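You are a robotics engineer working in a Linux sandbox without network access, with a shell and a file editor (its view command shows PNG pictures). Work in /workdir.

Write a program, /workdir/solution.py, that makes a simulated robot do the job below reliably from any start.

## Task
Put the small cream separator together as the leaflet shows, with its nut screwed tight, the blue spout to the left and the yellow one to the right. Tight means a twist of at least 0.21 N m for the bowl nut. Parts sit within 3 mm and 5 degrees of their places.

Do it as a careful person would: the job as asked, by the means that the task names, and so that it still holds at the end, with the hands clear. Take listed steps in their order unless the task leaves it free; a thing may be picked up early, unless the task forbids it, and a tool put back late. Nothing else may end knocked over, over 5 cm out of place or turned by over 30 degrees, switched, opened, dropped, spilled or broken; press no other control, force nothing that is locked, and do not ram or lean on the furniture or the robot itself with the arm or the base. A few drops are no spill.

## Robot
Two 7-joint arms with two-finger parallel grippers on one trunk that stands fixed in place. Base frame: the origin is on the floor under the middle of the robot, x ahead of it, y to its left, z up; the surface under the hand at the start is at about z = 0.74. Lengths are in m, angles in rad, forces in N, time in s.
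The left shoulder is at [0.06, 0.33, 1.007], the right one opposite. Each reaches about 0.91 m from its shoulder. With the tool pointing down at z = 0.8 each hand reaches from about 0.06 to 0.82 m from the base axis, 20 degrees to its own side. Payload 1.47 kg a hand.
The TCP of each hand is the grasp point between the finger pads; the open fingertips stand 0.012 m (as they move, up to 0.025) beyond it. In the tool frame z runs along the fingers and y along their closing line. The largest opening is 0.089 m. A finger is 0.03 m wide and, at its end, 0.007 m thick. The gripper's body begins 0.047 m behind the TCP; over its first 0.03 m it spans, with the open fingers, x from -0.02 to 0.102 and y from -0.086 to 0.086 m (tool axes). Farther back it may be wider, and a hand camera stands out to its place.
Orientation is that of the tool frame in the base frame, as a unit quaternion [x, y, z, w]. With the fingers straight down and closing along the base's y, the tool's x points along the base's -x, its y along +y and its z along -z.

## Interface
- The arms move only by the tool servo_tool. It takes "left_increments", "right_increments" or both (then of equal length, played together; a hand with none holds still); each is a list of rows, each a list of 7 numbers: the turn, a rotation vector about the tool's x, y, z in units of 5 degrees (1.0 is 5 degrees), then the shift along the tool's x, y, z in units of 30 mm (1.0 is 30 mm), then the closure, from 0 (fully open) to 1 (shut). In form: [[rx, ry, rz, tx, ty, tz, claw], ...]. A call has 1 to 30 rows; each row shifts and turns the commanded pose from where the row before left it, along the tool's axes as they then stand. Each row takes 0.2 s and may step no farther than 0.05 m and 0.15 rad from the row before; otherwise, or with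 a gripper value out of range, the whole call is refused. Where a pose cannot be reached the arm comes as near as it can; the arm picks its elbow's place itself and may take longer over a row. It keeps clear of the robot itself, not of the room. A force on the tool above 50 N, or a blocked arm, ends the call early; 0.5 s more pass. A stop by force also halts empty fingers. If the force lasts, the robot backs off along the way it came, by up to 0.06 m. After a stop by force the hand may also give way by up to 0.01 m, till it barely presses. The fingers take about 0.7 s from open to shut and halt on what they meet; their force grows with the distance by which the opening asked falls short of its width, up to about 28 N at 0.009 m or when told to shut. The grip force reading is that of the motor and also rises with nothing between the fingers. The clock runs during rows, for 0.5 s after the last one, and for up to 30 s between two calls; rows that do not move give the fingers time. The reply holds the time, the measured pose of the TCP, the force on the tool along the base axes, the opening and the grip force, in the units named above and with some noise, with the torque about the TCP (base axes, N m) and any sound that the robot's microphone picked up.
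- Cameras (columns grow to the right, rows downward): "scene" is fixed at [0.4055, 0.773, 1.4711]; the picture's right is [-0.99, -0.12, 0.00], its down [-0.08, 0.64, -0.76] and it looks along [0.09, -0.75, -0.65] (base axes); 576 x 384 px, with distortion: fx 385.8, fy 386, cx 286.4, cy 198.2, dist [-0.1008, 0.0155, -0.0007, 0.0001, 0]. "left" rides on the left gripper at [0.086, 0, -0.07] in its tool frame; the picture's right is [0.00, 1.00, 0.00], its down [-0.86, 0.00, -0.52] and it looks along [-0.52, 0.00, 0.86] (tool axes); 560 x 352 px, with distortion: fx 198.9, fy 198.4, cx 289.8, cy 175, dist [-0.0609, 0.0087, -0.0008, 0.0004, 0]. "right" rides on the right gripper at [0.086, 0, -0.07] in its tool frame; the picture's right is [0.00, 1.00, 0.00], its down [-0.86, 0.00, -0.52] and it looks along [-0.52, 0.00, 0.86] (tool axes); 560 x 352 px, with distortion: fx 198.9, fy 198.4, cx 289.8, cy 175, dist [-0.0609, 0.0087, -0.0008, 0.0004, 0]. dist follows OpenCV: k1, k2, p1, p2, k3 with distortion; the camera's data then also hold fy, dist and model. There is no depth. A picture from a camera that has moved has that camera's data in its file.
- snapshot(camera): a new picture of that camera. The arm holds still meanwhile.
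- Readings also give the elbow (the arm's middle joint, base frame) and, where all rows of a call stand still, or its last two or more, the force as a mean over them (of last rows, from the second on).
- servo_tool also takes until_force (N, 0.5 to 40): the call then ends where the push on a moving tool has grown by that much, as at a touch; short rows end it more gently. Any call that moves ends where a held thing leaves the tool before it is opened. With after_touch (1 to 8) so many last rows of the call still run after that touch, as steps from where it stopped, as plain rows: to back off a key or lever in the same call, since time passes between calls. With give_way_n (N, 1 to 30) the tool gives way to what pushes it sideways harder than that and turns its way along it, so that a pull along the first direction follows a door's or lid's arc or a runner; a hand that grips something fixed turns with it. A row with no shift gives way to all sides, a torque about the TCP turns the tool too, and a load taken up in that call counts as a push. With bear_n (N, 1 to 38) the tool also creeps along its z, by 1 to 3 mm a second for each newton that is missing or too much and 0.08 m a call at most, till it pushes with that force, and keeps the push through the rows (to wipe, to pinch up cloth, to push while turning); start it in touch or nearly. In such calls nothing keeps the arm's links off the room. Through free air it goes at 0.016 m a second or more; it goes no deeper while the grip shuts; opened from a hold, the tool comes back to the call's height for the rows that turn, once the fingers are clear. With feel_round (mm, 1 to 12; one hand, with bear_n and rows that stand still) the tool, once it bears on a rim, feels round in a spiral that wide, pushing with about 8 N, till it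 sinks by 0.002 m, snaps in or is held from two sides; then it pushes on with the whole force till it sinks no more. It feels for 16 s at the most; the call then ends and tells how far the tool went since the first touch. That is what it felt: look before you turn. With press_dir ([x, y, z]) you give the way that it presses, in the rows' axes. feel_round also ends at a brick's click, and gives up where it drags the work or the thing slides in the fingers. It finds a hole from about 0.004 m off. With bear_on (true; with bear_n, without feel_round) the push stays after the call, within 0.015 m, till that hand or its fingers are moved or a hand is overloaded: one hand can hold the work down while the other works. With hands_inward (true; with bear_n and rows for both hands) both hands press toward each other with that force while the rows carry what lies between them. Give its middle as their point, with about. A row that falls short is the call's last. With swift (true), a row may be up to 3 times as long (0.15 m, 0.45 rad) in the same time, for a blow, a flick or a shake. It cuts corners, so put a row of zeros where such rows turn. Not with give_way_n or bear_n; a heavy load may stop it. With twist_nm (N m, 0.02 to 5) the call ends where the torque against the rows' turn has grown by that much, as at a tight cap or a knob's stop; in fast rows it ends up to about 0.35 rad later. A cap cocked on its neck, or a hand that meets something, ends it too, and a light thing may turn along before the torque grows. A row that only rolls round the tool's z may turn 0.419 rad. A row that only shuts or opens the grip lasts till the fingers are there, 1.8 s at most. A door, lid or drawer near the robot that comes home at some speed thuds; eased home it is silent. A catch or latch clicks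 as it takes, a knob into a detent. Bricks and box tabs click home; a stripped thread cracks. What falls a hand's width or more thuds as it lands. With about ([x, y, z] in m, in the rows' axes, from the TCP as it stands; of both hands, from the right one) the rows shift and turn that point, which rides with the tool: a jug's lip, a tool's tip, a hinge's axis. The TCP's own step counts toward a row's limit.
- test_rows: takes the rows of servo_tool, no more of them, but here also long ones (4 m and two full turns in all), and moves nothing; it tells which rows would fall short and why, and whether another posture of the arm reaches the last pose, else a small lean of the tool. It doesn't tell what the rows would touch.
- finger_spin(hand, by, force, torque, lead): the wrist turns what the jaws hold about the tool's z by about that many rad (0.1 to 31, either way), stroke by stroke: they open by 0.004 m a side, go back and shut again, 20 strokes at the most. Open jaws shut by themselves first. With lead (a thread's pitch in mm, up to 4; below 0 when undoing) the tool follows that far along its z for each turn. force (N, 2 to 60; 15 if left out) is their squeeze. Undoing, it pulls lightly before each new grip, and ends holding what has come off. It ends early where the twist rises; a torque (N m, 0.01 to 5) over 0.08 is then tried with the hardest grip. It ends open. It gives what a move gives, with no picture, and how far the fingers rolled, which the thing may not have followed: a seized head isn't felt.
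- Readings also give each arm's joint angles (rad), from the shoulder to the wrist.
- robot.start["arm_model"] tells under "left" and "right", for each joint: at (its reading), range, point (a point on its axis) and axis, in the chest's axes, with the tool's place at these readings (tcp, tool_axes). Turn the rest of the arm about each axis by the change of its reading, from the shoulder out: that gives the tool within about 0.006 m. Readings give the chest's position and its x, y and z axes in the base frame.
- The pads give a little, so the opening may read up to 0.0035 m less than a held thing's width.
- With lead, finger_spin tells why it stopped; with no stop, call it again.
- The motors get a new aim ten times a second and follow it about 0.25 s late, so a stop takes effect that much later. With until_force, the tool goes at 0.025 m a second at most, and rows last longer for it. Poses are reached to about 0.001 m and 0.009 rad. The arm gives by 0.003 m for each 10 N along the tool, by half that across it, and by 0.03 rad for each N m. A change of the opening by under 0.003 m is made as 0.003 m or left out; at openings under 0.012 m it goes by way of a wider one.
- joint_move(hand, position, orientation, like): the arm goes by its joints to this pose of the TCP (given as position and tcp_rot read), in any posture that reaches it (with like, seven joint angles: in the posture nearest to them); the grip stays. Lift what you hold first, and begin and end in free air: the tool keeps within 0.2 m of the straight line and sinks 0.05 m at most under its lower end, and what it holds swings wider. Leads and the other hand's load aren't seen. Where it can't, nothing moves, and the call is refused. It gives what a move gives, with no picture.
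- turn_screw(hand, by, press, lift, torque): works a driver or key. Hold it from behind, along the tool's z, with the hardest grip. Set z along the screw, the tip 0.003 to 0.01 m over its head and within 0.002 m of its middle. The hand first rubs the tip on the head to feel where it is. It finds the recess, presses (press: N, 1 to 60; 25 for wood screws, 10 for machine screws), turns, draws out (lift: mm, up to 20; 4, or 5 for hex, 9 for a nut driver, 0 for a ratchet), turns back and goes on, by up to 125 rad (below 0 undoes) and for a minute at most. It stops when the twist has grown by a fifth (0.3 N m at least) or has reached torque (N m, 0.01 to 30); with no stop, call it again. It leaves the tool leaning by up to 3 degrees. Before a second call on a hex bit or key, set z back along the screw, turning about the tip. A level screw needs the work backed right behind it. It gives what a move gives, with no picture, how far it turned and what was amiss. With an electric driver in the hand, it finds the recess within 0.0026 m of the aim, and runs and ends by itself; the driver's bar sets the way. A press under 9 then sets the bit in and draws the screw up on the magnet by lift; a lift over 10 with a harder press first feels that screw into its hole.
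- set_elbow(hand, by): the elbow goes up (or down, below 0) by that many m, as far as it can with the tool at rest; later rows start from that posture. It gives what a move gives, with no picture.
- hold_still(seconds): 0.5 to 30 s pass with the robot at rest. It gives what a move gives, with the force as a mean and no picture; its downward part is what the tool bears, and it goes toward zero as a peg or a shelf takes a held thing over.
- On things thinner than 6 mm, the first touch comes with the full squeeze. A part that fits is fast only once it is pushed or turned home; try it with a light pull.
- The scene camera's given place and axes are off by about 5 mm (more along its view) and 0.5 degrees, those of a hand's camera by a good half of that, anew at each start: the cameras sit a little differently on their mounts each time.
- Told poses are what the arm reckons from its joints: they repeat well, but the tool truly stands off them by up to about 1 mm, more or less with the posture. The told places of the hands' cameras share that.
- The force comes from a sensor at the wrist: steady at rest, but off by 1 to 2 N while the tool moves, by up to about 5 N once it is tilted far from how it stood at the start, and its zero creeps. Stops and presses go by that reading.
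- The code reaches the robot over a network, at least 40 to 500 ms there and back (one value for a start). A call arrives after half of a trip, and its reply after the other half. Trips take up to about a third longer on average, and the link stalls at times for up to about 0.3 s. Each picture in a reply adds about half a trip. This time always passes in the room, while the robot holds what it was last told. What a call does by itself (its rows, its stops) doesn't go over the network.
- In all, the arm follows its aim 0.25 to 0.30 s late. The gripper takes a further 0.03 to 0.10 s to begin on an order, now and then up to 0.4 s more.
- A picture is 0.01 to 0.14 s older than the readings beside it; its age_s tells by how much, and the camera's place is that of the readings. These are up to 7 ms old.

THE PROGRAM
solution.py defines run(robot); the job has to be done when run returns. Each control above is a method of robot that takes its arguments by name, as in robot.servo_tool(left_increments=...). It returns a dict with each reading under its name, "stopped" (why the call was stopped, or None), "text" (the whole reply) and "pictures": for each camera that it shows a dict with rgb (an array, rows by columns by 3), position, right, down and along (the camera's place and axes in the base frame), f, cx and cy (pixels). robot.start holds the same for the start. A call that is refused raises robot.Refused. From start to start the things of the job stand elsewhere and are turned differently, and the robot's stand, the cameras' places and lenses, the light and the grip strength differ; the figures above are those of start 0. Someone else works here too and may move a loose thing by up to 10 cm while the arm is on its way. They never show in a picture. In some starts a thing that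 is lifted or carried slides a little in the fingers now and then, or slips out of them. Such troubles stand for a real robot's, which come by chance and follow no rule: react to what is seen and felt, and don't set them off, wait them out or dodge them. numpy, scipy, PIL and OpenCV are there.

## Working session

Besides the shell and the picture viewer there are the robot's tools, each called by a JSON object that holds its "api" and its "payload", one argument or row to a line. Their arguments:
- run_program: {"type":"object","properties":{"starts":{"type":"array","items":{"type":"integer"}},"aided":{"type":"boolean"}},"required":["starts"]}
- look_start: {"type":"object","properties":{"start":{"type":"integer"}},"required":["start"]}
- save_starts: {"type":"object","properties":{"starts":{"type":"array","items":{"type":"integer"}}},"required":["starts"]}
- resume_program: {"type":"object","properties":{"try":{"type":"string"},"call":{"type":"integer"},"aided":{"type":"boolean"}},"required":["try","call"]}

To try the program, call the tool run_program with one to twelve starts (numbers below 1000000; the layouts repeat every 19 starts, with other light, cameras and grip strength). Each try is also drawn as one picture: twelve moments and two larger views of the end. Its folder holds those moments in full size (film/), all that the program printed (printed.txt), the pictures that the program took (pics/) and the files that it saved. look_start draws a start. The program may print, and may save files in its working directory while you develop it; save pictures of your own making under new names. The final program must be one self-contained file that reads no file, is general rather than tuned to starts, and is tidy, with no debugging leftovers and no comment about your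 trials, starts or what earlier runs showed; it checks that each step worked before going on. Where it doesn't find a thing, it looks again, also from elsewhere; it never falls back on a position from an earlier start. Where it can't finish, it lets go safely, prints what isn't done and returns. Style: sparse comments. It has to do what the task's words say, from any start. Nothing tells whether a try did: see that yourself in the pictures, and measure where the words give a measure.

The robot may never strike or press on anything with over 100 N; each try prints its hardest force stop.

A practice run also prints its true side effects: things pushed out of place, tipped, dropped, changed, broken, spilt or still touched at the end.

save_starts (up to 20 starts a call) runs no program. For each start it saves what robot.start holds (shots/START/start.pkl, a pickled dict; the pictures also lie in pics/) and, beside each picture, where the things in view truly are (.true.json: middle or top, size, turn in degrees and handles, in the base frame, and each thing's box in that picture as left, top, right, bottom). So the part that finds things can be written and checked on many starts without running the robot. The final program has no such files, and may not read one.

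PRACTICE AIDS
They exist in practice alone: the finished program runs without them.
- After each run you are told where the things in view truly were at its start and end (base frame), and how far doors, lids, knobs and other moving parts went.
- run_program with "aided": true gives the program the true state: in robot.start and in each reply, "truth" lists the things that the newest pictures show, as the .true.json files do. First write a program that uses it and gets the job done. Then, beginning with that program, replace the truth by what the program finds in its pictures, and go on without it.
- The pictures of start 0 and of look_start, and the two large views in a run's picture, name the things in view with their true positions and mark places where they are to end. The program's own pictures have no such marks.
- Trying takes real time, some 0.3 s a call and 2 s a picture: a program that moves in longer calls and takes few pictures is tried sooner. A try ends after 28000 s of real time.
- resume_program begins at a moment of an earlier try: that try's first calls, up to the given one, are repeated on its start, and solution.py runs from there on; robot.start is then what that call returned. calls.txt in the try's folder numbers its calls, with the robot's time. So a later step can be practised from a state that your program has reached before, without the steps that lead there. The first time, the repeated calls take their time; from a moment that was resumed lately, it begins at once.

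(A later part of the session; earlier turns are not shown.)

```bash
cd /workdir && cat src/b.py
```

```text
# ---------------------------------------------------------------- seeing

def tones(rgb):
    log = np.log(np.maximum(rgb, 0) / WOOD.astype(np.float32) + 0.03)
    return np.stack([log[..., 0] - log[..., 1], log[..., 2] - log[..., 1], log.mean(-1)], -1)


def likeness(tone, colour, spread):
    return np.exp(-0.5 * (((tone - colour) / spread) ** 2).sum(-1) / 1.5).astype(np.float32)


def edge_field(image):
    """Per pixel, the doubled angle of the colour gradient, as a vector whose length saturates at 1."""
    gx, gy = cv2.Sobel(image, cv2.CV_32F, 1, 0) / 8, cv2.Sobel(image, cv2.CV_32F, 0, 1) / 8
    xx, yy, xy = (gx * gx).sum(-1), (gy * gy).sum(-1), (gx * gy).sum(-1)
    return np.dstack([xx - yy, 2 * xy]) / (xx + yy + 60)[..., None]


def circles(rings, count):
    """Points on the (radius, height) circles, and the tangents there."""
    angle = np.linspace(0, 2 * np.pi, count, endpoint=False)
    points = rings[:, :1, None] * heading(angle) + rings[:, 1:, None] * UP
    return points.reshape(-1, 3), np.tile(heading(angle + np.pi / 2), (len(rings), 1))


class View:
    """One picture of a hand camera, with the tool's pose when it was taken."""

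    def __init__(self, picture, place, axes, opening, mount):
        self.lens, self.tool, self.opening = picture, (place, axes), opening
        self.image = cv2.GaussianBlur(picture['rgb'].astype(np.float32), (0, 0), 0.6)
        self.size = np.array(self.image.shape[1::-1])
        self.set_mount(mount)
        self.balance()
        self.tone, self.field = tones(self.image), edge_field(self.image)

    def set_mount(self, mount):
        place, axes = self.tool
        self.place = place + axes @ (CAMERA_PLACE + CAMERA_AXES @ mount[:3])
        self.axes = axes @ CAMERA_AXES @ turn(mount[3:])

    def balance(self):
        """Scale the colours so that the table's wood looks the same in every picture."""
        points = np.mgrid[0.4:0.76:0.012, -0.5:0.55:0.012, TABLE:1].reshape(3, -1).T
        points = points[self.visible(points, [])]
        if len(points) > 50:
            rgb = self.sample(self.project(points))
            wooden = likeness(tones(rgb), 0, np.array([0.08, 0.1, 0.5])) > 0.4
            if wooden.sum() > 50:
                self.image *= (WOOD / np.median(rgb[wooden], 0)).astype(np.float32)

    def project(self, points):
        seen = (points - self.place) @ self.axes
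        depth = np.maximum(seen[..., 2], 0.01)
        x, y = np.clip(seen[..., 0] / depth, -2, 2), np.clip(seen[..., 1] / depth, -2, 2)
        k1, k2, p1, p2, k3 = self.lens['dist']
        r2 = x * x + y * y
        scale = 1 + r2 * (k1 + r2 * (k2 + r2 * k3))
        return np.stack([self.lens['f'] * (x * scale + 2 * p1 * x * y + p2 * (r2 + 2 * x * x)) + self.lens['cx'],
                         self.lens['fy'] * (y * scale + p1 * (r2 + 2 * y * y) + 2 * p2 * x * y) + self.lens['cy']], -1)

    def sample(self, pixels, image=None, smooth=cv2.INTER_LINEAR):
        image = self.image if image is None else image
        if not pixels.size:
            return np.zeros(pixels.shape[:-1] + image.shape[2:], np.float32)
        grid = pixels.reshape(-1, pixels.shape[-2], 2).astype(np.float32)
        values = cv2.remap(image, grid, None, smooth, borderMode=cv2.BORDER_REPLICATE)
        return values.reshape(pixels.shape[:-1] + image.shape[2:])

    def visible(self, points, things, margin=MM):
        """Which points are in the picture and hidden neither by the hand nor by the things."""
        pixels = self.project(points)
        seen = ((pixels > 3) & (pixels < self.size - 4)).all(-1)
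        place, axes = self.tool
        eye = (self.place - place) @ axes
        rate = 1 / ((points - place) @ axes - eye + 1e-12)
        for low, high in hand_boxes(self.opening):
            a, b = (low - margin - eye) * rate, (high + margin - eye) * rate
            enter, leave = np.minimum(a, b).max(-1), np.maximum(a, b).min(-1)
            seen &= (enter > leave) | (enter > 1) | (leave < 0)
        for thing in things:
            seen[seen] = ~thing.hides(points[seen], self.place)
        return seen

    def contour(self, thing, others, count=48):
        """The thing's circles as far as they are in sight, in its own frame."""
        points, tangents = circles(thing.shape.edges, count)
        seen = self.visible(thing.points(points), [thing, *others])
        return points[seen], tangents[seen]

    def across(self, thing, points, tangents):
        """Pixels of the thing's points, and the unit normals of its contour there."""
        pixels = self.project(thing.points(points))
        step = self.project(thing.points(points + 1e-4 * tangents)) - pixels
        return pixels, step[:, ::-1] * [1, -1] / (norm(step)[:, None] + 1e-12)

    def edge_match(self, thing, points, tangents):
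        pixels, normal = self.across(thing, points, tangents)
        nx, ny = normal.T
        return (self.sample(pixels, self.field) * np.c_[nx * nx - ny * ny, 2 * nx * ny]).sum(-1)

    def colour_match(self, shape, points):
        return likeness(self.sample(self.project(points), self.tone), shape.colour, shape.spread)

    def nearest_edges(self, pixels, normal, reach, rising):
        """The edge that lies nearest along each normal, and whether there is one; if asked, only dark to bright."""
        offsets = np.arange(-reach - 1, reach + 1.01, 0.5)
        line = pixels[:, None] + offsets[:, None] * normal[:, None]
        profile = sum(self.sample(line + k * normal[:, None, ::-1] * [1, -1], smooth=cv2.INTER_CUBIC) for k in (-1, 0, 1))
        change = (profile[:, 2:] - profile[:, :-2]) / 3
        slope = norm(np.maximum(change, 0) if rising else change)
        before, here, after = slope[:, :-2], slope[:, 1:-1], slope[:, 2:]
        merit = (here >= before) * (here > after) * (here > 4) * np.sqrt(here) * np.exp(-(offsets[2:-2] / reach) ** 2)
        best = np.arange(len(pixels)), merit.argmax(1)
        fraction = 0.25 * (before - after)[best] / ((before - 2 * here + after)[best] - 1e-9)
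        return pixels + (offsets[2:-2][best[1]] + np.clip(fraction, -0.5, 0.5))[:, None] * normal, merit[best] > 0

    def spot(self, name, height, centre, half, count):
        """The likeliest places of an upright part near centre, found by sliding its circles over level planes."""
        shape, step = SHAPES[name], 1.5 * MM
        size = int((half + shape.radius) / step)
        grid = np.dstack([*np.mgrid[-size:size + 1, -size:size + 1][::-1] * step, np.zeros((2 * size + 1,) * 2)])
        grid += [*centre[:2], TABLE + height]
        span = int(shape.radius / step) + 2
        dy, dx = np.mgrid[-span:span + 1, -span:span + 1]
        double, distance = 2 * np.arctan2(dy, dx), np.hypot(dx, dy)

        def slide(plane, radius, weight=1):
            ring = np.exp(-(distance - radius / step) ** 2)
            return cv2.filter2D(plane, -1, (ring * weight / ring.sum()).astype(np.float32))

        edges, colour = 0, 0
        for radius, z in shape.rings:
            field = edge_field(self.sample(self.project(grid + z * UP)))
            edges += slide(field[..., 0], radius, np.cos(double)) + slide(field[..., 1], radius, np.sin(double))
        for radius, z in shape.face:
            colour += slide(self.colour_match(shape, grid + z * UP), radius)
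        score = edges / len(shape.rings) * (0.25 + colour / len(shape.face))
        peaks = np.argwhere((score == cv2.dilate(score, np.ones((15, 15)))) & (score > 0.08))
        peaks = peaks[np.argsort(-score[tuple(peaks.T)])[:count]]
        return [upright(name, *grid[i, j, :2], height) for i, j in peaks]


def rate(thing, views, others=()):
    """How well the pictures show the thing there: near 0 for nothing, towards 1 for a clear sight."""
    edges, colours = [], []
    face = thing.points(circles(thing.shape.face, 24)[0])
    for view in views:
        edges.append(view.edge_match(thing, *view.contour(thing, others)))
        colours.append(view.colour_match(thing.shape, face[view.visible(face, [thing, *others])]))
    edges, colours = np.concatenate(edges), np.concatenate(colours)
    return edges.sum() / (len(edges) + 12) * (0.2 + 0.8 * colours.sum() / (len(colours) + 6))


def fit(things, freedom, views, others=(), mount=None, reaches=(3, 2, 1.5)):
    """Move the things till their circles lie on the pictures' edges.

    freedom holds, for each thing, the directions (six numbers: shift and turn) in which it may move, each as long
    as is plausible. A given mount of the camera is corrected along with them, in place.
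    """
    freedom = [np.reshape(f, (-1, 6)) for f in freedom] + [np.diag([4 * MM] * 3 + [0.007] * 3)[:0 if mount is None else 6]]
    splits = np.cumsum([len(f) for f in freedom])

    def posed(values):
        *changes, correction = [v @ f for v, f in zip(np.split(values, splits), freedom)]
        if mount is not None:
            mount[:] = correction
            for view in views:
                view.set_mount(mount)
        return [thing.moved(change) for thing, change in zip(things, changes)]

    def misfit(values):
        now = posed(values)
        return np.concatenate([values] + [((view.project(now[k].points(points)) - target) * normal).sum(1) / 0.5
                                          for view, k, points, target, normal in pairs])

    values = np.r_[np.zeros(splits[-2]), [] if mount is None else mount / freedom[-1].diagonal()]
    for reach in reaches:
        now, pairs = posed(values), []
        for view in views:
            for k, thing in enumerate(now):
                points, tangents = view.contour(thing, [*now[:k], *now[k + 1:], *others])
                if len(points):
                    pixels, normal = view.across(thing, points, tangents)
                    target, found = view.nearest_edges(pixels, normal, reach, thing.shape.bright_rim)
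                    pairs.append((view, k, points[found], target[found], normal[found]))
        values = least_squares(misfit, values, loss='cauchy', f_scale=max(0.7, reach / 3), max_nfev=12).x
    return posed(values)


def shifts(x, y, z):
    return np.diag([x, y, z, 0, 0, 0])[:3] * MM


def track(thing, changes, freedom, view, others=()):
    """The thing's pose in the picture and its rating, by fitting from the few changes that suit it best."""
    def penalty(change):
        return 5 * norm(change[:3]) + 0.3 * norm(change[3:])

    contour = view.contour(thing, others)
    scores = [view.edge_match(thing.moved(change), *contour).sum() / (len(contour[0]) + 1) - penalty(change) for change in changes]
    found = [(fit([thing.moved(changes[k])], [freedom], [view], others)[0], changes[k]) for k in np.argsort(scores)[-4:]]
    best = max(found, key=lambda pair: rate(pair[0], [view], others) - 0.7 * penalty(pair[1]))[0]
    return best, rate(best, [view], others)


def aim_tube(spout, views, others, span=np.pi):
    """The spout turned so that its x lies along the tube, or None where no tube is in sight."""
    angles = np.arange(-span, span, 0.01)
    tube = (np.linspace(58, 92, 8)[:, None, None] * heading(angles) + 15 * UP) * MM
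    points = spout.points(tube.reshape(-1, 3))
    coloured = seen = 0
    for view in views:
        visible = view.visible(points, [spout, *others])
        tone = view.sample(view.project(points), view.tone)
        painted = likeness(tone, spout.shape.colour, spout.shape.spread) > np.maximum(0.3, likeness(tone, *COLOURS['wood']))
        coloured += (visible * painted).reshape(8, -1).sum(0)
        seen += visible.reshape(8, -1).sum(0)
    share = coloured / (seen + 1)
    near = abs(wrap(angles[:, None] - angles)) < 0.2
    window = near[np.argmax(near @ share)]
    if share[window].max() < 0.5 or seen[window].min() < 3:
        return None
    direction = (share[window] ** 2) @ heading(angles[window])
    return replace(spout, axes=spout.axes @ turn(np.arctan2(direction[1], direction[0]) * UP))


def overlaps(thing, others):
    return any(norm(thing.foot[:2] - other.foot[:2]) < 0.8 * (thing.shape.radius + other.shape.radius) for other in others)


def candidates(name, views, others, centre=None, half=0.33):
    """Sightings of an upright part as (rating, thing), around centre or else under each camera."""
    found = []
    for view in views:
        for height in (PEG_SEAT, 0) if 'disc' in name else (0,):
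            for thing in view.spot(name, height, view.place if centre is None else centre, half, 7 if name == 'disc' else 3):
                if not overlaps(thing, others) and all(norm(thing.foot - known.foot) > 4 * MM for known in found):
                    found.append(thing)
    found = [fit([thing], [shifts(4, 4, 0)], views, others)[0] for thing in found if rate(thing, views, others) > 0.08]
    return sorted(((rate(thing, views, others), thing) for thing in found), key=lambda pair: -pair[0])


def calibrate(separator, views, mount):
    """Correct the camera's mount so that all views agree on the separator, and return where that stands."""
    rows, places = [], []
    for view in views:
        for thing in view.spot('separator', 0, separator.foot, 0.04, 1):
            thing = fit([thing], [shifts(5, 5, 5)], [view], reaches=(5, 3, 2))[0]
            if rate(thing, [view]) > 0.25 and norm((thing.foot - view.place)[:2]) < 0.2:
                rows.append(np.c_[np.eye(3)[:, :2], -view.axes])
                places.append(thing.foot - TABLE * UP)
    if len(rows) < 3:
        return None
    x, y, *shift = np.linalg.lstsq(np.vstack(rows), np.concatenate(places), rcond=None)[0]
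    mount[:3] += shift
    return fit([upright('separator', x, y)], [shifts(9, 9, 0)], views, mount=mount, reaches=(5, 3, 2, 1.5, 1.5))[0]
```

```bash
cd /workdir && cat src/c.py src/d.py
```

```text
# ---------------------------------------------------------------- moving

class Trouble(Exception):
    """A step went wrong in a way that is worth another try."""


def pointing(yaw, tilt=0.0):
    """Tool axes with the camera towards yaw and the fingertips leaning that way by tilt."""
    return turn(yaw * UP) @ turn([0, -tilt, 0]) @ np.diag([1.0, -1.0, -1.0])


def yaw_of(axes):
    return np.arctan2(axes[0, 1], -axes[1, 1])


class Arm:
    REACH = 0.636

    def __init__(self, robot, side):
        self.robot, self.side = robot, side
        self.sign = 1 if side == 'left' else -1
        self.shoulder = np.add(robot.start['chest position'], robot.start['arm_model'][side]['point'][0])
        self.mount = np.zeros(6)
        self.read(robot.start)
        self.aim = self.pose
        self.claw = max(0.0, 1 - self.opening / FULL_OPENING)
        self.grasp = None
        self.parked = False

    def read(self, reply):
        self.reply = reply
        self.place = np.array(reply[f'{self.side}_position'])
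        self.axes = Rotation.from_quat(reply[f'{self.side}_tcp_rot']).as_matrix()
        self.opening = reply[f'{self.side}_grip_width']

    @property
    def pose(self):
        return self.place, self.axes

    def azimuth(self, place):
        return np.arctan2(*(place - self.shoulder)[1::-1])

    def roll(self, place, axes):
        """The wrist's turn from the middle of its range, where the camera faces away from the shoulder."""
        return wrap(yaw_of(axes) - self.azimuth(place))

    def stretch(self, place, axes):
        """The distance from the shoulder to the wrist."""
        wrist = place - 0.2468 * axes[:, 2] - self.shoulder
        along = wrist @ axes[:, 2]
        return np.hypot(along, norm(wrist - along * axes[:, 2]) - 0.076)

    def within_reach(self, place, axes):
        while self.stretch(place, axes) > self.REACH + 4 * MM and norm((place - self.shoulder)[:2]) > 0.3:
            place = place - 2 * MM * heading(self.azimuth(place))
        return place, axes

    def move(self, *poses, step=0.04, **guard):
        """Go through the poses in straight lines. Tells whether a guard ended the move."""
        rows, (place, axes) = [], self.aim
        for goal, goal_axes in poses:
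            rotation = Rotation.from_matrix(axes.T @ goal_axes).as_rotvec()
            count = max(1, int(np.ceil(max(norm(goal - place) / step, norm(rotation) / 0.13))))
            for _ in range(count):
                shift = axes.T @ (goal - place) / count
                rows.append([*map(float, rotation / count / np.radians(5)), *map(float, shift / 0.03), self.claw])
                axes = axes @ turn(rotation / count)
            place = goal
        self.aim, self.parked = (place, axes), False
        for first in range(0, len(rows), 30):
            self.read(self.robot.servo_tool(**{f'{self.side}_increments': rows[first:first + 30]}, **guard))
            stopped, short = self.reply['stopped'], 'out of reach' in self.reply['text']
            if stopped or short or 'bear_n' in guard:
                self.aim = self.pose
            if self.grasp and self.opening < self.grasp.width / 3:
                raise Trouble('the part slipped out of the fingers')
            if stopped and guard:
                return True
            if stopped or short and norm(self.place - place) > 5 * MM:
                raise Trouble(f'the {self.side} arm did not get there: {stopped or "out of reach"}')
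        # The robot's own aim creeps away from the sum of the rows.
        self.aim = (self.aim[0] + self.place) / 2, Rotation.from_matrix([self.aim[1], self.axes]).mean().as_matrix()
        return False

    def route(self, place, axes):
        """Poses on the way to this one, within reach and without turning the wrist through its stop."""
        start, start_axes = self.aim
        joint = self.sign * self.reply[f'{self.side}_joint angles'][6]
        first = self.azimuth(start) + joint + wrap(self.roll(start, start_axes) - joint)
        last = self.azimuth(place) + self.roll(place, axes)
        lean, end_lean = turn(-first * UP) @ start_axes, turn(-last * UP) @ axes
        change = Rotation.from_matrix(lean.T @ end_lean).as_rotvec()
        count = int(max(norm(place - start) / 0.036, (abs(last - first) + norm(change)) / 0.125)) + 1
        return [self.within_reach(start + t * (place - start), turn((first + t * (last - first)) * UP) @ lean @ turn(t * change))
                for t in np.linspace(0, 1, count + 1)[1:]]

    def travel(self, place, axes, level):
        """Go up to the level, across and down to the pose."""
        start, start_axes = self.aim
        if start[2] < level - 2 * MM:
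            self.move(*self.route(np.r_[start[:2], level], start_axes))
        over = np.r_[place[:2], max(level, place[2])]
        down = [self.within_reach(over + t * (place - over), axes) for t in np.linspace(0, 1, int(norm(place - over) / 0.03) + 2)[1:]]
        self.move(*self.route(over, axes), *down)

    def rise(self, by, step=0.02, **guard):
        return self.move((self.aim[0] + by * UP, self.aim[1]), step=step, **guard)

    def lower(self, place, axes, gently=6 * MM):
        """Go down to the pose, the last part slowly. Tells whether something was touched."""
        start = self.aim[0]
        way = norm(place - start)
        left = np.r_[np.arange(0, gently, 1.5 * MM), np.arange(gently, way, 3.5 * MM)]
        return self.move(*((place + (start - place) * rest / way, axes) for rest in left[left < way][::-1]), until_force=3.5)

    def centre(self, point, over):
        """Bring a point that rides with the tool exactly over a place; the hop takes up the joints' slack."""
        for _ in range(3):
            error = (over - self.place - self.axes @ point) * [1, 1, 0]
            if norm(error) < 0.45 * MM:
                break
            place, axes = self.aim[0] + 0.8 * error, self.aim[1]
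            self.move((place + 3 * MM * UP, axes), (place, axes), (place, axes))

    def set_opening(self, opening):
        self.claw = float(np.clip(1 - opening / FULL_OPENING, 0, 1))
        self.move(self.aim)

    def look(self):
        self.read(self.robot.hold_still(seconds=0.5))
        picture = self.robot.snapshot(camera=self.side)['pictures'][self.side]
        return View(picture, *self.pose, self.opening, self.mount)

    def park(self):
        if not self.parked:
            place = np.array([0.33, self.sign * 0.46, 1.08])
            self.travel(place, pointing(0), max(1.05, self.aim[0][2]))
            self.parked = True


# ---------------------------------------------------------------- planning

@dataclass
class Grasp:
    """Lengths in mm. The pads meet the part at a height over its foot, and at a depth behind the fingertips."""
    width: float
    height: float
    depth: float
    approach: float = 16
    release: float = 7
    ahead: float = 0
    aside: float = 0
    pick_tilt: float = 20
    seat_tilt: float = 20
    cost: float = 0

    def __post_init__(self):
        for length in 'width', 'height', 'depth', 'approach', 'release', 'ahead', 'aside':
            setattr(self, length, getattr(self, length) * MM)

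    def contact(self):
        return (fingertip(self.width) - self.depth) * UP

    def pose(self, thing, yaw, tilt):
        axes = pointing(yaw, tilt)
        contact = thing.foot + self.height * UP - self.ahead * heading(yaw) - self.aside * axes[:, 1]
        return contact - axes @ self.contact(), axes


SPOUT_GRASPS = [Grasp(16, 15, 9, ahead=68, pick_tilt=15, seat_tilt=10),
                *(Grasp(5.5, 24, 3.5, 7, 7, aside=side * 46.3, pick_tilt=15, seat_tilt=15, cost=1.5) for side in (1, -1))]
GRASPS = {
    'carrier': [Grasp(19.4, 34, 10)],
    'disc': [Grasp(54.7, 1.2, 4.4, approach=14, release=5, seat_tilt=10)],
    'necked disc': [Grasp(27, 25, 6)],
    'hood': [Grasp(36.5, 56, 6)],
    'nut': [Grasp(29.6, 8.5, 4.5, pick_tilt=10, seat_tilt=10)],
    'blue spout': SPOUT_GRASPS,
    'yellow spout': SPOUT_GRASPS,
    'chamber': [Grasp(52, 35, 10, pick_tilt=25, seat_tilt=25)],
    'float': [Grasp(12.9, 22, 4, release=3.6, pick_tilt=20, seat_tilt=0)],
    'tank': [Grasp(6, 56, 8, 20, 9, aside=side * 62.5, pick_tilt=25, seat_tilt=25) for side in (1, -1)],
}


@dataclass
class Plan:
    cost: float
    arm: Arm
    grasp: Grasp
    tilt: float
    yaw: float
    goal: Thing


def posts(things, pegs):
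    """Upright cylinders (x, y, radius, top) that enclose what stands on the table."""
    found = [(*peg, radius, TABLE + top) for peg in pegs for radius, top in ((0.009, 0.048), (0.05, 0.012))]
    for thing in things:
        x, y, z = thing.foot
        found += [(x, y, radius, z + top) for radius, top in thing.shape.outline if top > 0 and radius > 0]
        if thing.name == 'separator':
            found += [(x, y, 0.08, z + 0.012), (x + 0.06, y, 0.035, z + 0.076), (x + 0.09, y, 0.025, z + 0.05)]
        found += tube_posts(thing)
    return np.array(found).reshape(-1, 4)


def tube_posts(thing):
    along = np.arange(0.055, 0.1, 0.01) if 'spout' in thing.name else []
    return [(*thing.points(np.array([r, 0, 0]))[:2], 0.009, thing.foot[2] + 0.023) for r in along]


def hand_points(opening):
    """Points on the lower faces of the hand and of its camera, in the tool frame."""
    boxes = [*hand_boxes(opening), [[0.04, -0.025, -0.1], [0.105, 0.025, -0.05]]]
    return np.concatenate([np.stack(np.meshgrid(*(np.linspace(low[k], high[k], int((high[k] - low[k]) / 0.013) + 2) for k in (0, 1)),
                                                high[2]), -1).reshape(-1, 3) for low, high in boxes])


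def clearance(points, obstacles):
    obstacles = obstacles[norm(obstacles[:, :2] - points[:, :2].mean(0)) < obstacles[:, 2] + 0.14]
    beside = norm(points[:, None, :2] - obstacles[:, :2]) - obstacles[:, 2]
    return np.maximum(beside, points[:, None, 2] - obstacles[:, 3]).min(initial=1)


class Planner:
    """Chooses the hand, the grasp and the tool's yaw and tilt with which a part gets from here to there."""
    YAWS = np.radians(np.arange(-180, 180, 10))

    def __init__(self, arms, others, pegs, back):
        self.arms, self.posts, self.back = arms, posts(others, pegs), back

    def cost(self, arm, grasp, thing, yaw, tilt, points):
        place, axes = grasp.pose(thing, yaw, tilt)
        seated = thing.height > 0.06
        headroom = 0.045 + max(0, 0.14 - thing.height) if seated else 0.075
        stretch = max(arm.stretch(place, axes), arm.stretch(place + headroom * UP, axes))
        roll = abs(arm.roll(place, axes))
        if stretch > arm.REACH or roll > 2.35 or arm.sign * place[1] < -0.2:
            return np.inf
        cost = 30 * max(0, stretch - 0.58) + 20 * max(0, 0.25 - stretch) + 0.15 * roll ** 2
        if seated:
            return cost
        points = place + points @ axes.T
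        room = clearance(points, np.vstack([self.posts, *(tube_posts(thing) if grasp.aside else [])]))
        overhang = (points[:, 0] - 0.5 * (points[:, 2] - TABLE)).max() - self.back
        return cost + 250 * max(0, 0.014 - room) + 40 * max(0, overhang) if room > 2 * MM else np.inf

    def best(self, thing, goal):
        """The cheapest plan, or None. Only a spout has to end with the goal's bearing."""
        keyed = 'spout' in thing.name
        plans = []
        for arm in self.arms:
            for grasp in GRASPS[thing.name]:
                points = hand_points(grasp.width + grasp.approach)
                most = min(grasp.pick_tilt, grasp.seat_tilt) if goal.height > 0.06 else grasp.pick_tilt
                yaws = [thing.bearing + np.pi] if grasp.ahead else self.YAWS
                for tilt in np.radians(np.arange(0, most + 1, 5)):
                    picks = np.array([self.cost(arm, grasp, thing, yaw, tilt, points) for yaw in yaws])
                    yaw = yaws[picks.argmin()]
                    if not np.isfinite(picks.min()):
                        continue
                    if keyed:
                        options = [(pick, yaw, goal.bearing - thing.bearing) for pick, yaw in zip(picks, yaws) if np.isfinite(pick)]
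                    else:
                        options = [(picks.min(), yaw, end - yaw) for end in self.YAWS]
                    for pick, yaw, swing in options:
                        end = replace(goal, axes=turn((thing.bearing + swing) * UP))
                        cost = pick + self.cost(arm, grasp, end, yaw + swing, tilt, points)
                        plans.append(Plan(cost + grasp.cost + 3 * tilt + 0.1 * abs(wrap(swing)), arm, grasp, tilt, yaw, end))
        return min((plan for plan in plans if np.isfinite(plan.cost)), key=lambda plan: plan.cost, default=None)

    def fits(self, thing, margin=0.012):
        """Whether the thing can stand there."""
        own = posts([thing], [])
        return (norm(own[:, None, :2] - self.posts[:, :2]) - own[:, None, 2] - self.posts[:, 2]).min() > margin

    def by_way_of(self, thing, goal, spots):
        """The cheapest plan to a spot on the table from which the goal can be reached, or None."""
        found = []
        for x, y in spots:
            for swing in (0, -0.8, 0.8) if 'spout' in thing.name else (0,):
                rest = upright(thing.name, x, y, bearing=goal.bearing + swing)
                first = self.fits(rest) and self.best(thing, rest)
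                second = first and self.best(first.goal, goal)
                if second:
                    found.append(replace(first, cost=first.cost + second.cost))
            if len(found) >= 4:
                break
        return min(found, key=lambda plan: plan.cost, default=None)
```

```bash
cd /workdir && cat src/e.py; cat src/z.py
```

```text
# ---------------------------------------------------------------- the job

@dataclass
class Step:
    """Heights in mm: of the part's seat, of the rim it has to get past, of its opening over its own foot,
    and from which it is let go because the fingers have no room further down."""
    name: str
    seat: float
    rim: float
    hole: float = 0
    drop: float = 0
    bearing: float = 0

    def __post_init__(self):
        self.seat, self.rim, self.hole, self.drop = (length * MM for length in (self.seat, self.rim, self.hole, self.drop))


LEAFLET = [Step('carrier', 92, 166), *(Step('disc', 96 + 4 * k, 138, 14, 3.5) for k in range(5)), Step('necked disc', 116, 138, 14),
           Step('hood', 92, 166, 48), Step('nut', 163, 166), Step('blue spout', 116, 122, bearing=np.pi / 2),
           Step('yellow spout', 138, 144, bearing=-np.pi / 2), Step('chamber', 160, 166), Step('float', 178, 206),
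           Step('tank', 196, 206)]
NUT_TIGHT = 0.154
NUT_TWIST = 0.32
NUT_PITCH = 1.5
LOWEST_OVER_SPINDLE = TABLE + 0.121
SEEN = 0.3


def holding(held, thing):
    """The tool's pose at which the held part stands as the thing does."""
    axes = thing.axes @ held.axes.T
    return thing.foot - axes @ held.foot, axes


def raised(thing, height):
    return replace(thing, foot=np.r_[thing.foot[:2], TABLE + height])


class Job:
    def __init__(self, robot):
        self.robot = robot
        self.arms = [Arm(robot, side) for side in ('left', 'right')]
        self.stack, self.loose, self.pegs, self.views = [], [], [], []
        self.todo = list(LEAFLET)

    @property
    def centre(self):
        return self.stack[0].foot

    @property
    def top(self):
        return max(thing.height + thing.shape.height for thing in self.stack)

    @property
    def level(self):
        """The height at which an empty hand clears everything."""
        return TABLE + self.top + 0.05

    def use(self, arm):
        for other in self.arms:
            if other is not arm:
                other.park()

    # ---- finding things

    def find_separator(self):
        views = [View(self.robot.start['pictures'][arm.side], *arm.pose, arm.opening, arm.mount) for arm in self.arms]
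        for arm in self.arms:
            arm.set_opening(0.002)
            arm.park()
        for arm in [*self.arms, None]:
            found = [pair for view in views for pair in candidates('separator', [view], [], np.array([0.55, 0.05]), 0.3)]
            rating, separator = max(found, key=lambda pair: pair[0], default=(0, None))
            if rating > 0.2:
                self.stack = [separator]
                return
            if arm:
                self.use(arm)
                arm.travel(np.array([0.48, arm.sign * 0.12, 1.05]), pointing(0, 0.5), 1.05)
                views = [arm.look()]
        raise Trouble('the separator was not found')

    def overview(self, arm, shift=(0, 0)):
        """Pictures from above of this arm's half of the table."""
        self.use(arm)
        arm.claw, views = 0.98, []
        for side in 0.37, 0.11:
            place = self.centre + [shift[0] - 0.03, arm.sign * side + shift[1], 0]
            arm.travel(np.r_[place[:2], max(1.0, self.level)], pointing(0, 0.49), self.level)
            views.append(arm.look())
        return views

    def calibrate(self):
        found = []
        for arm in self.arms:
            views = self.overview(arm)
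            self.views += views
            for offset in 0, 0.3:
                for roll in np.array([-2.0, -0.7, 0.7, 2.0]) * -arm.sign + offset:
                    yaw = arm.azimuth(self.centre) + roll
                    place = self.centre - 0.02 * heading(yaw)
                    arm.travel(np.r_[place[:2], self.level], pointing(yaw), self.level)
                    views.append(arm.look())
                separator = calibrate(self.stack[0], views, arm.mount)
                if separator:
                    break
            else:
                raise Trouble(f'the {arm.side} camera does not show the separator')
            found.append(separator.foot)
            note('calibrated', arm.side, separator.foot, arm.mount * 1e3, [rate(separator, [v]) for v in views])  # DEV
        self.stack = [upright('separator', *np.mean(found, 0)[:2])]

    def take_stock(self):
        """Find the parts that are still to go on in the newest overview pictures."""
        wanted = [step.name for step in self.todo]
        sightings = sorted((pair for name in set(wanted) for pair in candidates(name, self.views, self.stack)),
                           key=lambda pair: -pair[0])
        self.loose = []
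        for _, thing in sightings:
            others = self.stack + self.loose
            if thing.name in wanted and not overlaps(thing, others):
                thing = fit([thing], [shifts(4, 4, 0)], self.views, others)[0]
                if 'spout' in thing.name:
                    thing = aim_tube(thing, self.views, others)
                if thing: note('  sight', thing.name, thing.foot, np.degrees(thing.bearing), rate(thing, self.views, others))  # DEV
                if thing and rate(thing, self.views, others) > SEEN:
                    wanted.remove(thing.name)
                    self.loose.append(thing)
        self.pegs += [thing.foot[:2] for thing in self.loose
                      if thing.height > 0.02 and all(norm(peg - thing.foot[:2]) > 0.02 for peg in self.pegs)]

    def survey(self, fresh=True):
        """Look over the table, from further places as long as parts are missing."""
        if fresh:
            self.views = []
        for shift in [(0, 0), (-0.08, 0.05), (0.04, -0.06)]:
            if shift != (0, 0) or fresh:
                self.views += [view for arm in sorted(self.arms, key=lambda arm: arm.parked) for view in self.overview(arm, shift)]
            self.take_stock()
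            if len(self.loose) == len(self.todo):
                break

    def nearest(self, name):
        known = [thing for thing in self.loose if thing.name == name]
        if not known:
            raise LookupError(f'the {name} is nowhere to be seen')
        return min(known, key=lambda thing: norm(thing.foot - self.centre))

    def stack_offset(self, view, others):
        """How far off its reckoned place this picture shows the separator, if enough of that is in sight."""
        separator, others = self.stack[0], self.stack[1:] + others
        if len(view.contour(separator, others)[0]) < 70:
            return np.zeros(3)
        return fit([separator], [shifts(1.5, 1.5, 0)], [view], others)[0].foot - separator.foot

    # ---- handling things

    def plan(self, thing, goal):
        others = [other for other in self.stack + self.loose if other is not thing]
        planner = Planner(self.arms, others, [peg for peg in self.pegs if norm(peg - thing.foot[:2]) > 0.02], self.centre[0] + 0.2)
        plan = planner.best(thing, goal) or planner.by_way_of(thing, goal, self.free_spots(thing))
        if plan is None:
            raise LookupError(f'no hand can take the {thing.name} where it stands')
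        return plan

    def free_spots(self, thing):
        """Places where the overview pictures show bare table, those between the shoulders first."""
        spots = np.mgrid[-0.16:0.11:0.03, -0.45:0.46:0.03].reshape(2, -1).T + self.centre[:2]
        patch = circles(np.outer([0.4, 0.8, 1.2], [thing.shape.radius, 0]), 12)[0]
        for spot in spots[np.argsort(norm(spots - [0.45, 0]))]:
            points = patch + [*spot, TABLE]
            bare = [view.visible(points, []) & (likeness(view.sample(view.project(points), view.tone), *COLOURS['wood']) > 0.2)
                    for view in self.views]
            if np.any(bare, 0).mean() > 0.9:
                yield spot

    def confirm(self, thing, view):
        """Where the part stands now, by a picture from close above."""
        others = [other for other in self.stack + self.loose if other is not thing]
        for half in 0.015, 0.13:
            for rating, seen in candidates(thing.name, [view], others, thing.foot, half)[:1]:
                if rating > SEEN and abs(seen.height - thing.height) < 0.005:
                    seen = replace(seen, axes=thing.axes)
                    if 'spout' not in thing.name:
                        return seen
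                    return aim_tube(seen, [view], others) or (seen if norm(seen.foot - thing.foot) < 3 * MM else None)
        return None

    def pick(self, thing, plan):
        """Take the part and lift it. Returns its pose in the tool's frame."""
        arm, grasp = plan.arm, plan.grasp
        self.use(arm)
        tips = grasp.height - grasp.depth
        hover = max(0.075 - thing.height, thing.shape.height + 0.02) - tips
        place, axes = grasp.pose(thing, plan.yaw, plan.tilt)
        arm.claw = 1 - (grasp.width + grasp.approach) / FULL_OPENING
        arm.travel(place + hover * UP, axes, self.level)
        view = arm.look()
        seen = self.confirm(thing, view)
        note('confirm', thing.name, None if seen is None else (seen.foot, (seen.foot - thing.foot) * 1e3, np.degrees(seen.bearing), rate(seen, [view])))  # DEV
        if seen: truth_note(arm, seen)  # DEV
        if seen is None or norm(seen.foot - thing.foot) > 6 * MM or abs(wrap(seen.bearing - thing.bearing)) > 0.12:
            raise Trouble(f'the {thing.name} has been moved')
        place, axes = grasp.pose(seen, plan.yaw + wrap(seen.bearing - thing.bearing), plan.tilt)
        arm.move((place + hover * UP, axes))
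        if arm.lower(place - 0.5 * MM * UP, axes, gently=4 * MM) and arm.place[2] > place[2] + 3.5 * MM:
            raise Trouble(f'the fingers met something over the {thing.name}')
        note('down', (arm.place - place) * 1e3)  # DEV
        before = arm.place
        arm.set_opening(0)
        held = seen.seen_from(np.r_[arm.place[:2], before[2]], arm.axes)
        note('closed', arm.opening, grasp.width, 'held', held.foot * 1e3, 'd', (arm.place - place) * 1e3, 'F', arm.reply[arm.side + '_force'])  # DEV
        if abs(arm.opening - grasp.width) > 2.5 * MM:
            arm.set_opening(grasp.width + grasp.approach)
            raise Trouble(f'the fingers missed the {thing.name}')
        self.loose.remove(thing)
        arm.grasp = grasp
        held.foot[1] = grasp.aside
        keep('held', held, arm)  # DEV
        arm.move((arm.aim[0] + 0.012 * UP, arm.aim[1]), (arm.aim[0] + max(hover, 0.075 - thing.height) * UP, arm.aim[1]), step=0.012)
        return held

    def inspect(self, arm, view, held):
        """The held part's pose in the tool's frame as the picture shows it; it may have slid or swung."""
        thing = held.carried_by(*arm.pose)
        x, y, z = arm.axes.T
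        lever = thing.foot - arm.place - arm.axes @ arm.grasp.contact()
        slide, sink, swing, sag = np.r_[x, 0, 0, 0], np.r_[z, 0, 0, 0], np.r_[np.cross(y, lever), y], np.r_[np.cross(x, lever), x]
        changes = [a * MM * slide + b * MM * sink + c * swing
                   for a in np.arange(-6, 6.1, 1) for b in np.arange(-3, 12.1, 1) for c in np.arange(-0.24, 0.25, 0.06)]
        loose = 0.03 if arm.grasp.aside or held.name == 'disc' else 0.003
        freedom = [1.5 * MM * slide, 1.5 * MM * sink, 0.7 * MM * np.r_[y, 0, 0, 0], 0.012 * swing, loose * sag]
        thing, rating = track(thing, changes, freedom, view)
        if 'spout' in thing.name and arm.grasp.aside:
            thing = aim_tube(thing, [view], [], span=0.5) or thing
        now = thing.seen_from(*arm.pose)
        note('inspect', now.foot * 1e3, 'change', (now.foot - held.foot) * 1e3, 'rot', np.degrees(Rotation.from_matrix(now.axes @ held.axes.T).as_rotvec()), rating)  # DEV
        truth_note(arm, thing)  # DEV
        if rating < 0.08:
            raise Trouble(f'the {held.name} does not sit right in the fingers')
        return now

    def let_go(self, arm):
        grasp, arm.grasp = arm.grasp, None
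        arm.set_opening(arm.opening + grasp.release)

    def put_down(self, arm, held, goal):
        """Stand the held part on the table."""
        place, axes = holding(held, goal)
        arm.travel(place + 0.07 * UP, axes, place[2] + self.top + 0.012)
        arm.lower(place - 4 * MM * UP, axes, gently=0.012)
        self.loose.append(raised(replace(held.carried_by(*arm.pose), axes=goal.axes), 0))
        self.let_go(arm)
        arm.rise(0.07)

    def seat(self, arm, held, goal, step):
        """Bring the held part over the stack, line it up by sight and lower it to its seat."""
        support = next(thing for thing in self.stack[::-1] if thing.shape.radius > 0.045)
        goal = replace(goal, foot=np.r_[(goal.foot + support.foot)[:2] / 2, goal.foot[2]])
        place, axes = holding(held, raised(goal, self.top + 0.02))
        arm.travel(place, axes, place[2])
        for attempt in range(4):
            view = arm.look()
            held = self.inspect(arm, view, held)
            offset = self.stack_offset(view, [held.carried_by(*arm.pose)])
            target = goal.moved(np.r_[offset, 0, 0, 0])
            place, axes = holding(held, target)
            over = place + (self.top + 0.012 - step.seat) * UP
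            entry = place + (step.rim - step.hole - step.seat + 0.006) * UP
            end = max(place[2] + (step.drop or -3 * MM), LOWEST_OVER_SPINDLE)
            home = max(place[2] + 2 * MM, end + 2 * MM)
            arm.move((over, axes))
            touched = over[2] - entry[2] > 0.008 and arm.lower(entry, axes, gently=0)
            if not touched:
                arm.centre(held.points(step.hole * UP), target.foot)
                touched = arm.lower(np.r_[arm.aim[0][:2], end], axes, gently=9 * MM)
            note('seat', step.name, attempt, 'offset', offset * 1e3, 'touched', touched, 'gap', (arm.place - place) * 1e3, 'F', arm.reply[arm.side + '_force'])  # DEV
            truth_note(arm, held.carried_by(*arm.pose))  # DEV
            if arm.place[2] > home and attempt and step.name in ('carrier', 'hood', 'nut'):
                arm.move(arm.aim, bear_n=8, feel_round=2.5, press_dir=[*map(float, -arm.axes[2])])
                note('felt', 'gap', (arm.place - place) * 1e3, arm.reply['stopped'])  # DEV
            if arm.place[2] < home:
                return
            arm.move((np.r_[arm.aim[0][:2], over[2]], arm.aim[1]), step=0.01)
        raise Trouble(f'the {step.name} does not go home')

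    def find_on_stack(self, arm, goal):
        """Back away from the part just let go, and return it as a picture shows it on the stack."""
        place, axes = arm.aim
        clear = TABLE + max(self.top, goal.height + goal.shape.height) + 0.045
        arm.move((np.r_[place[:2], max(clear, place[2] + 0.03)], axes), step=0.015)
        view = arm.look()
        offset = np.r_[self.stack_offset(view, [goal]), 0, 0, 0]
        changes = [np.array([x, y, z, 0, 0, 0]) * MM for x in range(-4, 5) for y in range(-4, 5) for z in range(0, 11, 2)]
        seen, rating = track(goal.moved(offset), changes, [*shifts(1.5, 1.5, 1), *np.eye(6)[3:5] * 0.008], view, self.stack)
        if 'spout' in goal.name:
            seen = aim_tube(seen, [view], self.stack, span=0.6) or seen
        seen = seen.moved(-offset)
        note('after', goal.name, (seen.foot - goal.foot) * 1e3, 'lean', np.degrees(seen.lean), 'turn', np.degrees(wrap(seen.bearing - goal.bearing)), rating)  # DEV
        truth_note(arm, seen)  # DEV
        return seen, rating

    def tighten(self, arm, nut):
        """Run the nut down its thread till the twist is reached."""
        grasp = GRASPS['nut'][0]
        for _ in range(3):
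            place, axes = grasp.pose(nut, arm.azimuth(nut.foot), 0)
            arm.claw = 1 - (grasp.width + 0.012) / FULL_OPENING
            arm.travel(place + 0.03 * UP, axes, place[2] + 0.03)
            target = self.centre + self.stack_offset(arm.look(), [nut])
            arm.lower(np.r_[target[:2], place[2]], axes)
            arm.centre(grasp.contact(), target)
            arm.set_opening(0)
            if nut.height > NUT_TIGHT + 0.006:
                arm.move((arm.aim[0], turn(-1.0 * UP) @ arm.aim[1]), bear_n=5)
            for _ in range(5):
                arm.read(self.robot.finger_spin(hand=arm.side, by=14, force=20, torque=NUT_TWIST, lead=NUT_PITCH))
                arm.aim, arm.claw, stopped = arm.pose, 1 - arm.opening / FULL_OPENING, arm.reply['stopped']
                nut = raised(nut, max(NUT_TIGHT, nut.height - arm.reply['fingers rolled'] / (2 * np.pi) * NUT_PITCH * MM))
                place = grasp.pose(nut, 0, 0)[0]
                note('spin', stopped, arm.reply.get('fingers rolled'), arm.reply.get('strokes'), nut.height * 1e3, (arm.place - place) * 1e3)  # DEV
                if stopped:
                    break
                arm.move((np.r_[target[:2], place[2]], pointing(yaw_of(arm.axes))))
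                arm.centre(grasp.contact(), target)
            nut = raised(nut, self.find_on_stack(arm, nut)[0].height)
            if 'torque asked for' in (stopped or '') and nut.height < NUT_TIGHT + 0.002:
                return raised(nut, NUT_TIGHT)
        raise Trouble('the nut does not tighten')

    def fit_part(self, step):
        goal = upright(step.name, *self.centre[:2], step.seat, step.bearing)
        while True:
            thing = self.nearest(step.name)
            plan = self.plan(thing, goal)
            arm = plan.arm
            note('PLAN', step.name, arm.side, 'cost', plan.cost, 'tilt', np.degrees(plan.tilt), 'yaw', np.degrees(plan.yaw), 'aside', plan.grasp.aside, plan.goal.foot, 'clock', arm.reply['clock'])  # DEV
            held = self.pick(thing, plan)
            if plan.goal.height > 0.06:
                break
            self.put_down(arm, held, plan.goal)
        self.seat(arm, held, plan.goal, step)
        self.let_go(arm)
        seen, rating = self.find_on_stack(arm, plan.goal)
        self.stack.append(self.tighten(arm, goal) if step.name == 'nut' else replace(goal, foot=np.r_[seen.foot[:2], goal.foot[2]]))

    def run(self):
        self.find_separator()
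        self.calibrate()
        self.survey(fresh=False)
        while self.todo:
            for attempt in range(5):
                try:
                    self.fit_part(self.todo[0])
                    break
                except Trouble as trouble:
                    note('TROUBLE', trouble, [arm.reply['stopped'] for arm in self.arms])  # DEV
                    for arm in self.arms:
                        if arm.grasp:
                            arm.grasp = None
                            arm.look()  # DEV
                            arm.set_opening(0.06)
                    self.survey()
                    note('STOCK', len(self.loose), 'of', len(self.todo), [(t['name'], t['centre'], t['tilt']) for t in TRUTH[0] if t.get('tilt')])  # DEV
            else:
                raise LookupError(f'the {self.todo[0].name} could not be put on')
            self.todo.pop(0)


def run(robot):
    job = Job(robot)
    try:
        job.run()
    except (Trouble, LookupError) as trouble:
        print(f'Not done: {trouble}.')
    for arm in job.arms:
        arm.park()


# ---- practice wrapper
import pickle, traceback, time
NAMES={'disc carrier':'carrier','cone disc':'disc','necked disc':'necked disc','bowl hood':'hood','bowl nut':'nut','milk spout':'blue spout','cream spout':'yellow spout','float chamber':'chamber','milk float':'float','milk tank':'tank'}
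LOG=[]; NOTES=[]; TRUTH=[[]]
def fmt(x):
    if isinstance(x,(float,np.floating)): return f'{x:.3f}' if abs(x)<1 else f'{x:.1f}'
    if isinstance(x,np.ndarray) and x.ndim==1: return '['+' '.join((f"{v:.4f}" if 0.735<x[-1]<1.0 and 0.25<x[0]<0.9 and len(x)==3 and abs(x[1])<.6 and (abs(x[-1]-.74)<1e-4 or abs(x[-1]-.7675)<1e-4) else f"{v:.1f}") for v in x)+']'
    if isinstance(x,(list,tuple)): return '('+' '.join(fmt(v) for v in x)+')'
    return str(x)
def note(*a):
    NOTES.append(f'{len(LOG)} '+' '.join(fmt(x) for x in a))
def truth_note(arm,thing):
    c=thing.points(np.array([0.026 if 'spout' in thing.name else 0,0,thing.shape.height/2]))
    l=[t for t in TRUTH[0] if NAMES.get(t['name'])==thing.name]
    if l:
        t=min(l,key=lambda t:norm(np.array(t['centre'])-c)); note('      truth-est',(np.array(t['centre'])-c)*1e3,'tilt',t.get('tilt'),'yaw',t.get('yaw'))
KEPT=[]
def keep(tag,x,arm):
    if isinstance(x,Thing): KEPT.append((len(LOG),tag,arm.side,(x.name,x.foot.copy(),x.axes.copy()),vars(arm.grasp) if arm.grasp else None))
class Logged:
    def __init__(s,r): s.r=r; s.start=r.start; s.Refused=r.Refused
    def __getattr__(s,n):
        def call(**k):
            out=getattr(s.r,n)(**k); LOG.append((n,k,out))
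            if out.get('truth'): TRUTH[0]=out['truth']
            st=out.get('stopped')
            if st and 'changed by as much' not in st and n!='finger_spin': note('STOPPED',st)
            if 'out of reach' in out.get('text','') or 'sound' in out.get('text',''): note('TEXT',[l[:200] for l in out['text'].split('\n') if 'out of reach' in l or 'sound' in l])
            return out
        return call
real_run=run
def run(robot):
    t0=time.time()
    try: real_run(Logged(robot))
    except Exception: note(traceback.format_exc()); print(traceback.format_exc()[-600:])
    finally:
        note('END real',time.time()-t0,'cpu',time.process_time())
        open('notes.txt','w').write('\n'.join(NOTES)+'\n')
        pickle.dump(KEPT,open('kept.pkl','wb'))
        pickle.dump((dict(robot.start),LOG),open('log.pkl','wb'))
        print('troubles',[n[:90] for n in NOTES if 'TROUBLE' in n][:6])
```

```bash
cd /workdir && ls runs | tail -30; ls runs/017_start6 runs/017_start6/film; cat dev/t.py dev/notes.py dev/ed.py dev/showlog.py; nproc; free -g
```

```text
013_start6
013_start7
013_start8
013_start9
014_start10
014_start11
014_start12
014_start13
014_start14
014_start15
014_start16
014_start17
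014_start18
015_start0
016_start0
016_start1
016_start2
016_start3
017_start10
017_start11
017_start12
017_start13
017_start14
017_start15
017_start4
017_start5
017_start6
017_start7
017_start8
017_start9
runs/017_start6:
calls.txt
film
film.png
kept.pkl
log.pkl
notes.txt
pics
printed.txt
solution.py

runs/017_start6/film:
00_0s.png
01_29s.png
02_63s.png
03_115s.png
04_150s.png
05_189s.png
06_250s.png
07_311s.png
08_388s.png
09_619s.png
10_827s.png
11_994s.png
import sys,glob,pickle,json,time,os
sys.path.insert(0,'/workdir/dev')
import numpy as np, cv2
np.set_printoptions(precision=4,suppress=True,linewidth=200)
def loadsrc(*names):
    src=''.join(open(f'/workdir/src/{n}.py').read() for n in names)
    open('/tmp/sol_mod.py','w').write(src); sys.path.insert(0,'/tmp'); import sol_mod; return sol_mod
def hcat(l):
    h=max(i.shape[0] for i in l); return np.hstack([np.pad(i,((0,h-i.shape[0]),(0,4),(0,0))) for i in l])
def grid(l,n):
    l=l+[l[0]*0]*(-len(l)%n)
    return np.vstack([np.hstack(l[i:i+n]) for i in range(0,len(l),n)])
NAMES={'disc carrier':'carrier','cone disc':'disc','necked disc':'necked disc','bowl hood':'hood','bowl nut':'nut','milk spout':'blue spout','cream spout':'yellow spout','float chamber':'chamber','milk float':'float','milk tank':'tank'}
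def truthlist(i):
    seen={}
    for c in ['scene','left','right']:
        for t in json.load(open(f'/workdir/shots/{i}/pics/000_{c}.true.json'))['things']:
            seen[(t['name'],tuple(t['centre']))]=t
    return list(seen.values())
def things_of(S,tl):
    out=[]
    for t in tl:
        if t['name'] not in NAMES: continue
        n=NAMES[t['name']]; c=np.array(t['centre'],float); y=np.radians(t['yaw'])
        if 'spout' in n: c-=0.026*S.heading(y)
        out.append(S.upright(n,c[0],c[1],c[2]-S.SHAPES[n].height/2-.74,y))
    return out
def shots(S,path,mount=None,gain=None):
    out=[]
    for t,h,r in pickle.load(open(path,'rb')):
        d=t[1]
        v=S.View(r['pictures'][h],np.array(d[h+'_position']),S.Rotation.from_quat(d[h+'_tcp_rot']).as_matrix(),d[h+'_grip_width'],np.zeros(6) if mount is None else mount[h])
        v.tag=t[0]; v.hand=h; v.read=d; v.truth=r.get('truth'); out.append(v)
    return out
def rundir(i): return glob.glob(f'/workdir/runs/01[234]_start{i}')[0]
def bgr(v,g=1): return (255*np.clip(v.image[...,::-1]/255,0,1)**g).astype(np.uint8)
M0={h:np.load(f'/workdir/dev/mount_{h}.npy') for h in('left','right')}

def sep_truth(i):
    p=json.load(open('/workdir/dev/sep.json')); return np.array(p[i])
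def startviews(S,i,mount=None):
    st=pickle.load(open(f'/workdir/shots/{i}/start.pkl','rb')); out=[]
    for h in('left','right'):
        v=S.View(st['pictures'][h],np.array(st[h+'_position']),S.Rotation.from_quat(st[h+'_tcp_rot']).as_matrix(),st[h+'_grip_width'],np.zeros(6)); v.hand=h; out.append(v)
    return out

def logviews(S,run,mounts=None):
    """views of a logged run, each with .call .hand .truth"""
    d=glob.glob('/workdir/runs/'+run)[0]; st,L=pickle.load(open(d+'/log.pkl','rb')); out=[]
    if mounts is None:
        mounts={}
        for l in open(d+'/notes.txt'):
            if ' calibrated ' in l:
                mounts[l.split()[2]]=np.array(l.split('[')[2].split(']')[0].split(),float)*1e-3
    last=st
    for i,(n,k,r) in enumerate(L,1):
        if n=='snapshot':
            h=k['camera']
            v=S.View(r['pictures'][h],np.array(last[h+'_position']),S.Rotation.from_quat(last[h+'_tcp_rot']).as_matrix(),last[h+'_grip_width'],mounts.get(h,np.zeros(6)))
            v.call=i; v.hand=h; v.truth=r.get('truth'); out.append(v)
        else: last=r
    return out
def draw(S,v,things,scale=3,box=None,g=0.8,others=()):
    im=cv2.resize(bgr(v,g),None,fx=scale,fy=scale,interpolation=cv2.INTER_CUBIC)
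    for t in things:
        pts,_=v.contour(t,[o for o in [*things,*others] if o is not t])
        for p in v.project(t.points(pts)): cv2.circle(im,tuple(np.round((p+.5)*scale-.5).astype(int)),1,(255,0,255),-1)
    if box is not None:
        c=v.project(box[0][None])[0]; w,h=box[1:]; x=int(np.clip(c[0]-w/2,0,560-w)); y=int(np.clip(c[1]-h/2,0,352-h))
        im=im[y*scale:(y+h)*scale,x*scale:(x+w)*scale]
    return np.ascontiguousarray(im)
def kept(S,run):
    d=glob.glob('/workdir/runs/'+run)[0]
    return [(c,tag,h,S.Thing(*t),g) for c,tag,h,t,g in pickle.load(open(d+'/kept.pkl','rb'))]
def recal(S,V,sep):
    M={}
    for h in('left','right'):
        vs=[v for v in V if v.hand==h][:6]; m=np.zeros(6)
        for v in vs: v.set_mount(m)
        s=S.calibrate(S.upright('separator',*sep[:2]),vs,m); M[h]=m; M[h+'S']=s.foot
        for v in V:
            if v.hand==h: v.set_mount(m)
    return M
import sys,glob
d=glob.glob('/workdir/runs/'+sys.argv[1])[0]; a,b=int(sys.argv[2]),int(sys.argv[3]); o=''
for l in open(d+'/notes.txt'):
    l=l.rstrip(); w=l.split()
    if not w or not w[0].isdigit() or not a<=int(w[0])<=b or (' sight ' in l and len(sys.argv)<5): continue
    if 'truth-est' in l: o+=' T'+l.split('truth-est')[1].replace('tilt ','t').replace(' yaw ',' y')
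    else: o+='\n'+l.split(' F (')[0][:170]
print(o)
def sub(f,a,b):
    f='/workdir/src/'+f+'.py'; s=open(f).read(); assert s.count(a)==1,(f,s.count(a),a); open(f,'w').write(s.replace(a,b))
def between(f,a,b,new):
    f='/workdir/src/'+f+'.py'; s=open(f).read(); assert s.count(a)==1,(f,s.count(a),a); i=s.index(a); j=s.index(b,i+1) if b else len(s); open(f,'w').write(s[:i]+new+s[j:])
import sys,pickle,glob,numpy as np
np.set_printoptions(precision=4,suppress=True,linewidth=200)
d=glob.glob('/workdir/runs/'+sys.argv[1])[0]; st,L=pickle.load(open(d+'/log.pkl','rb')); h=sys.argv[2]
for i in range(int(sys.argv[3]),min(len(L),int(sys.argv[4]))+1):
    n,k,r=L[i-1]; rows=k.get(h+'_increments')
    ks={a:b for a,b in k.items() if 'incr' not in a}
    ex=[l[:260] for l in r.get('text','').split('\n') if not l.startswith(('left_','right_','chest','clock','left joints','right joints'))] if n!='snapshot' else ''
    print(i,n[:5],ks,'' if not rows else (len(rows),(np.sum(rows,0)[3:6]*30).round(1).tolist(),round(rows[-1][6],2)),r.get(h+'_position',''),r.get(h+'_force',''),r.get(h+'_grip_width',''),r.get('clock',''),[e if 'changed by as' not in e else 'TOUCH' for e in ex])
2
               total        used        free      shared  buff/cache   available
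Mem:               3           0           3           0           0           3
Swap:              0           0           0
```

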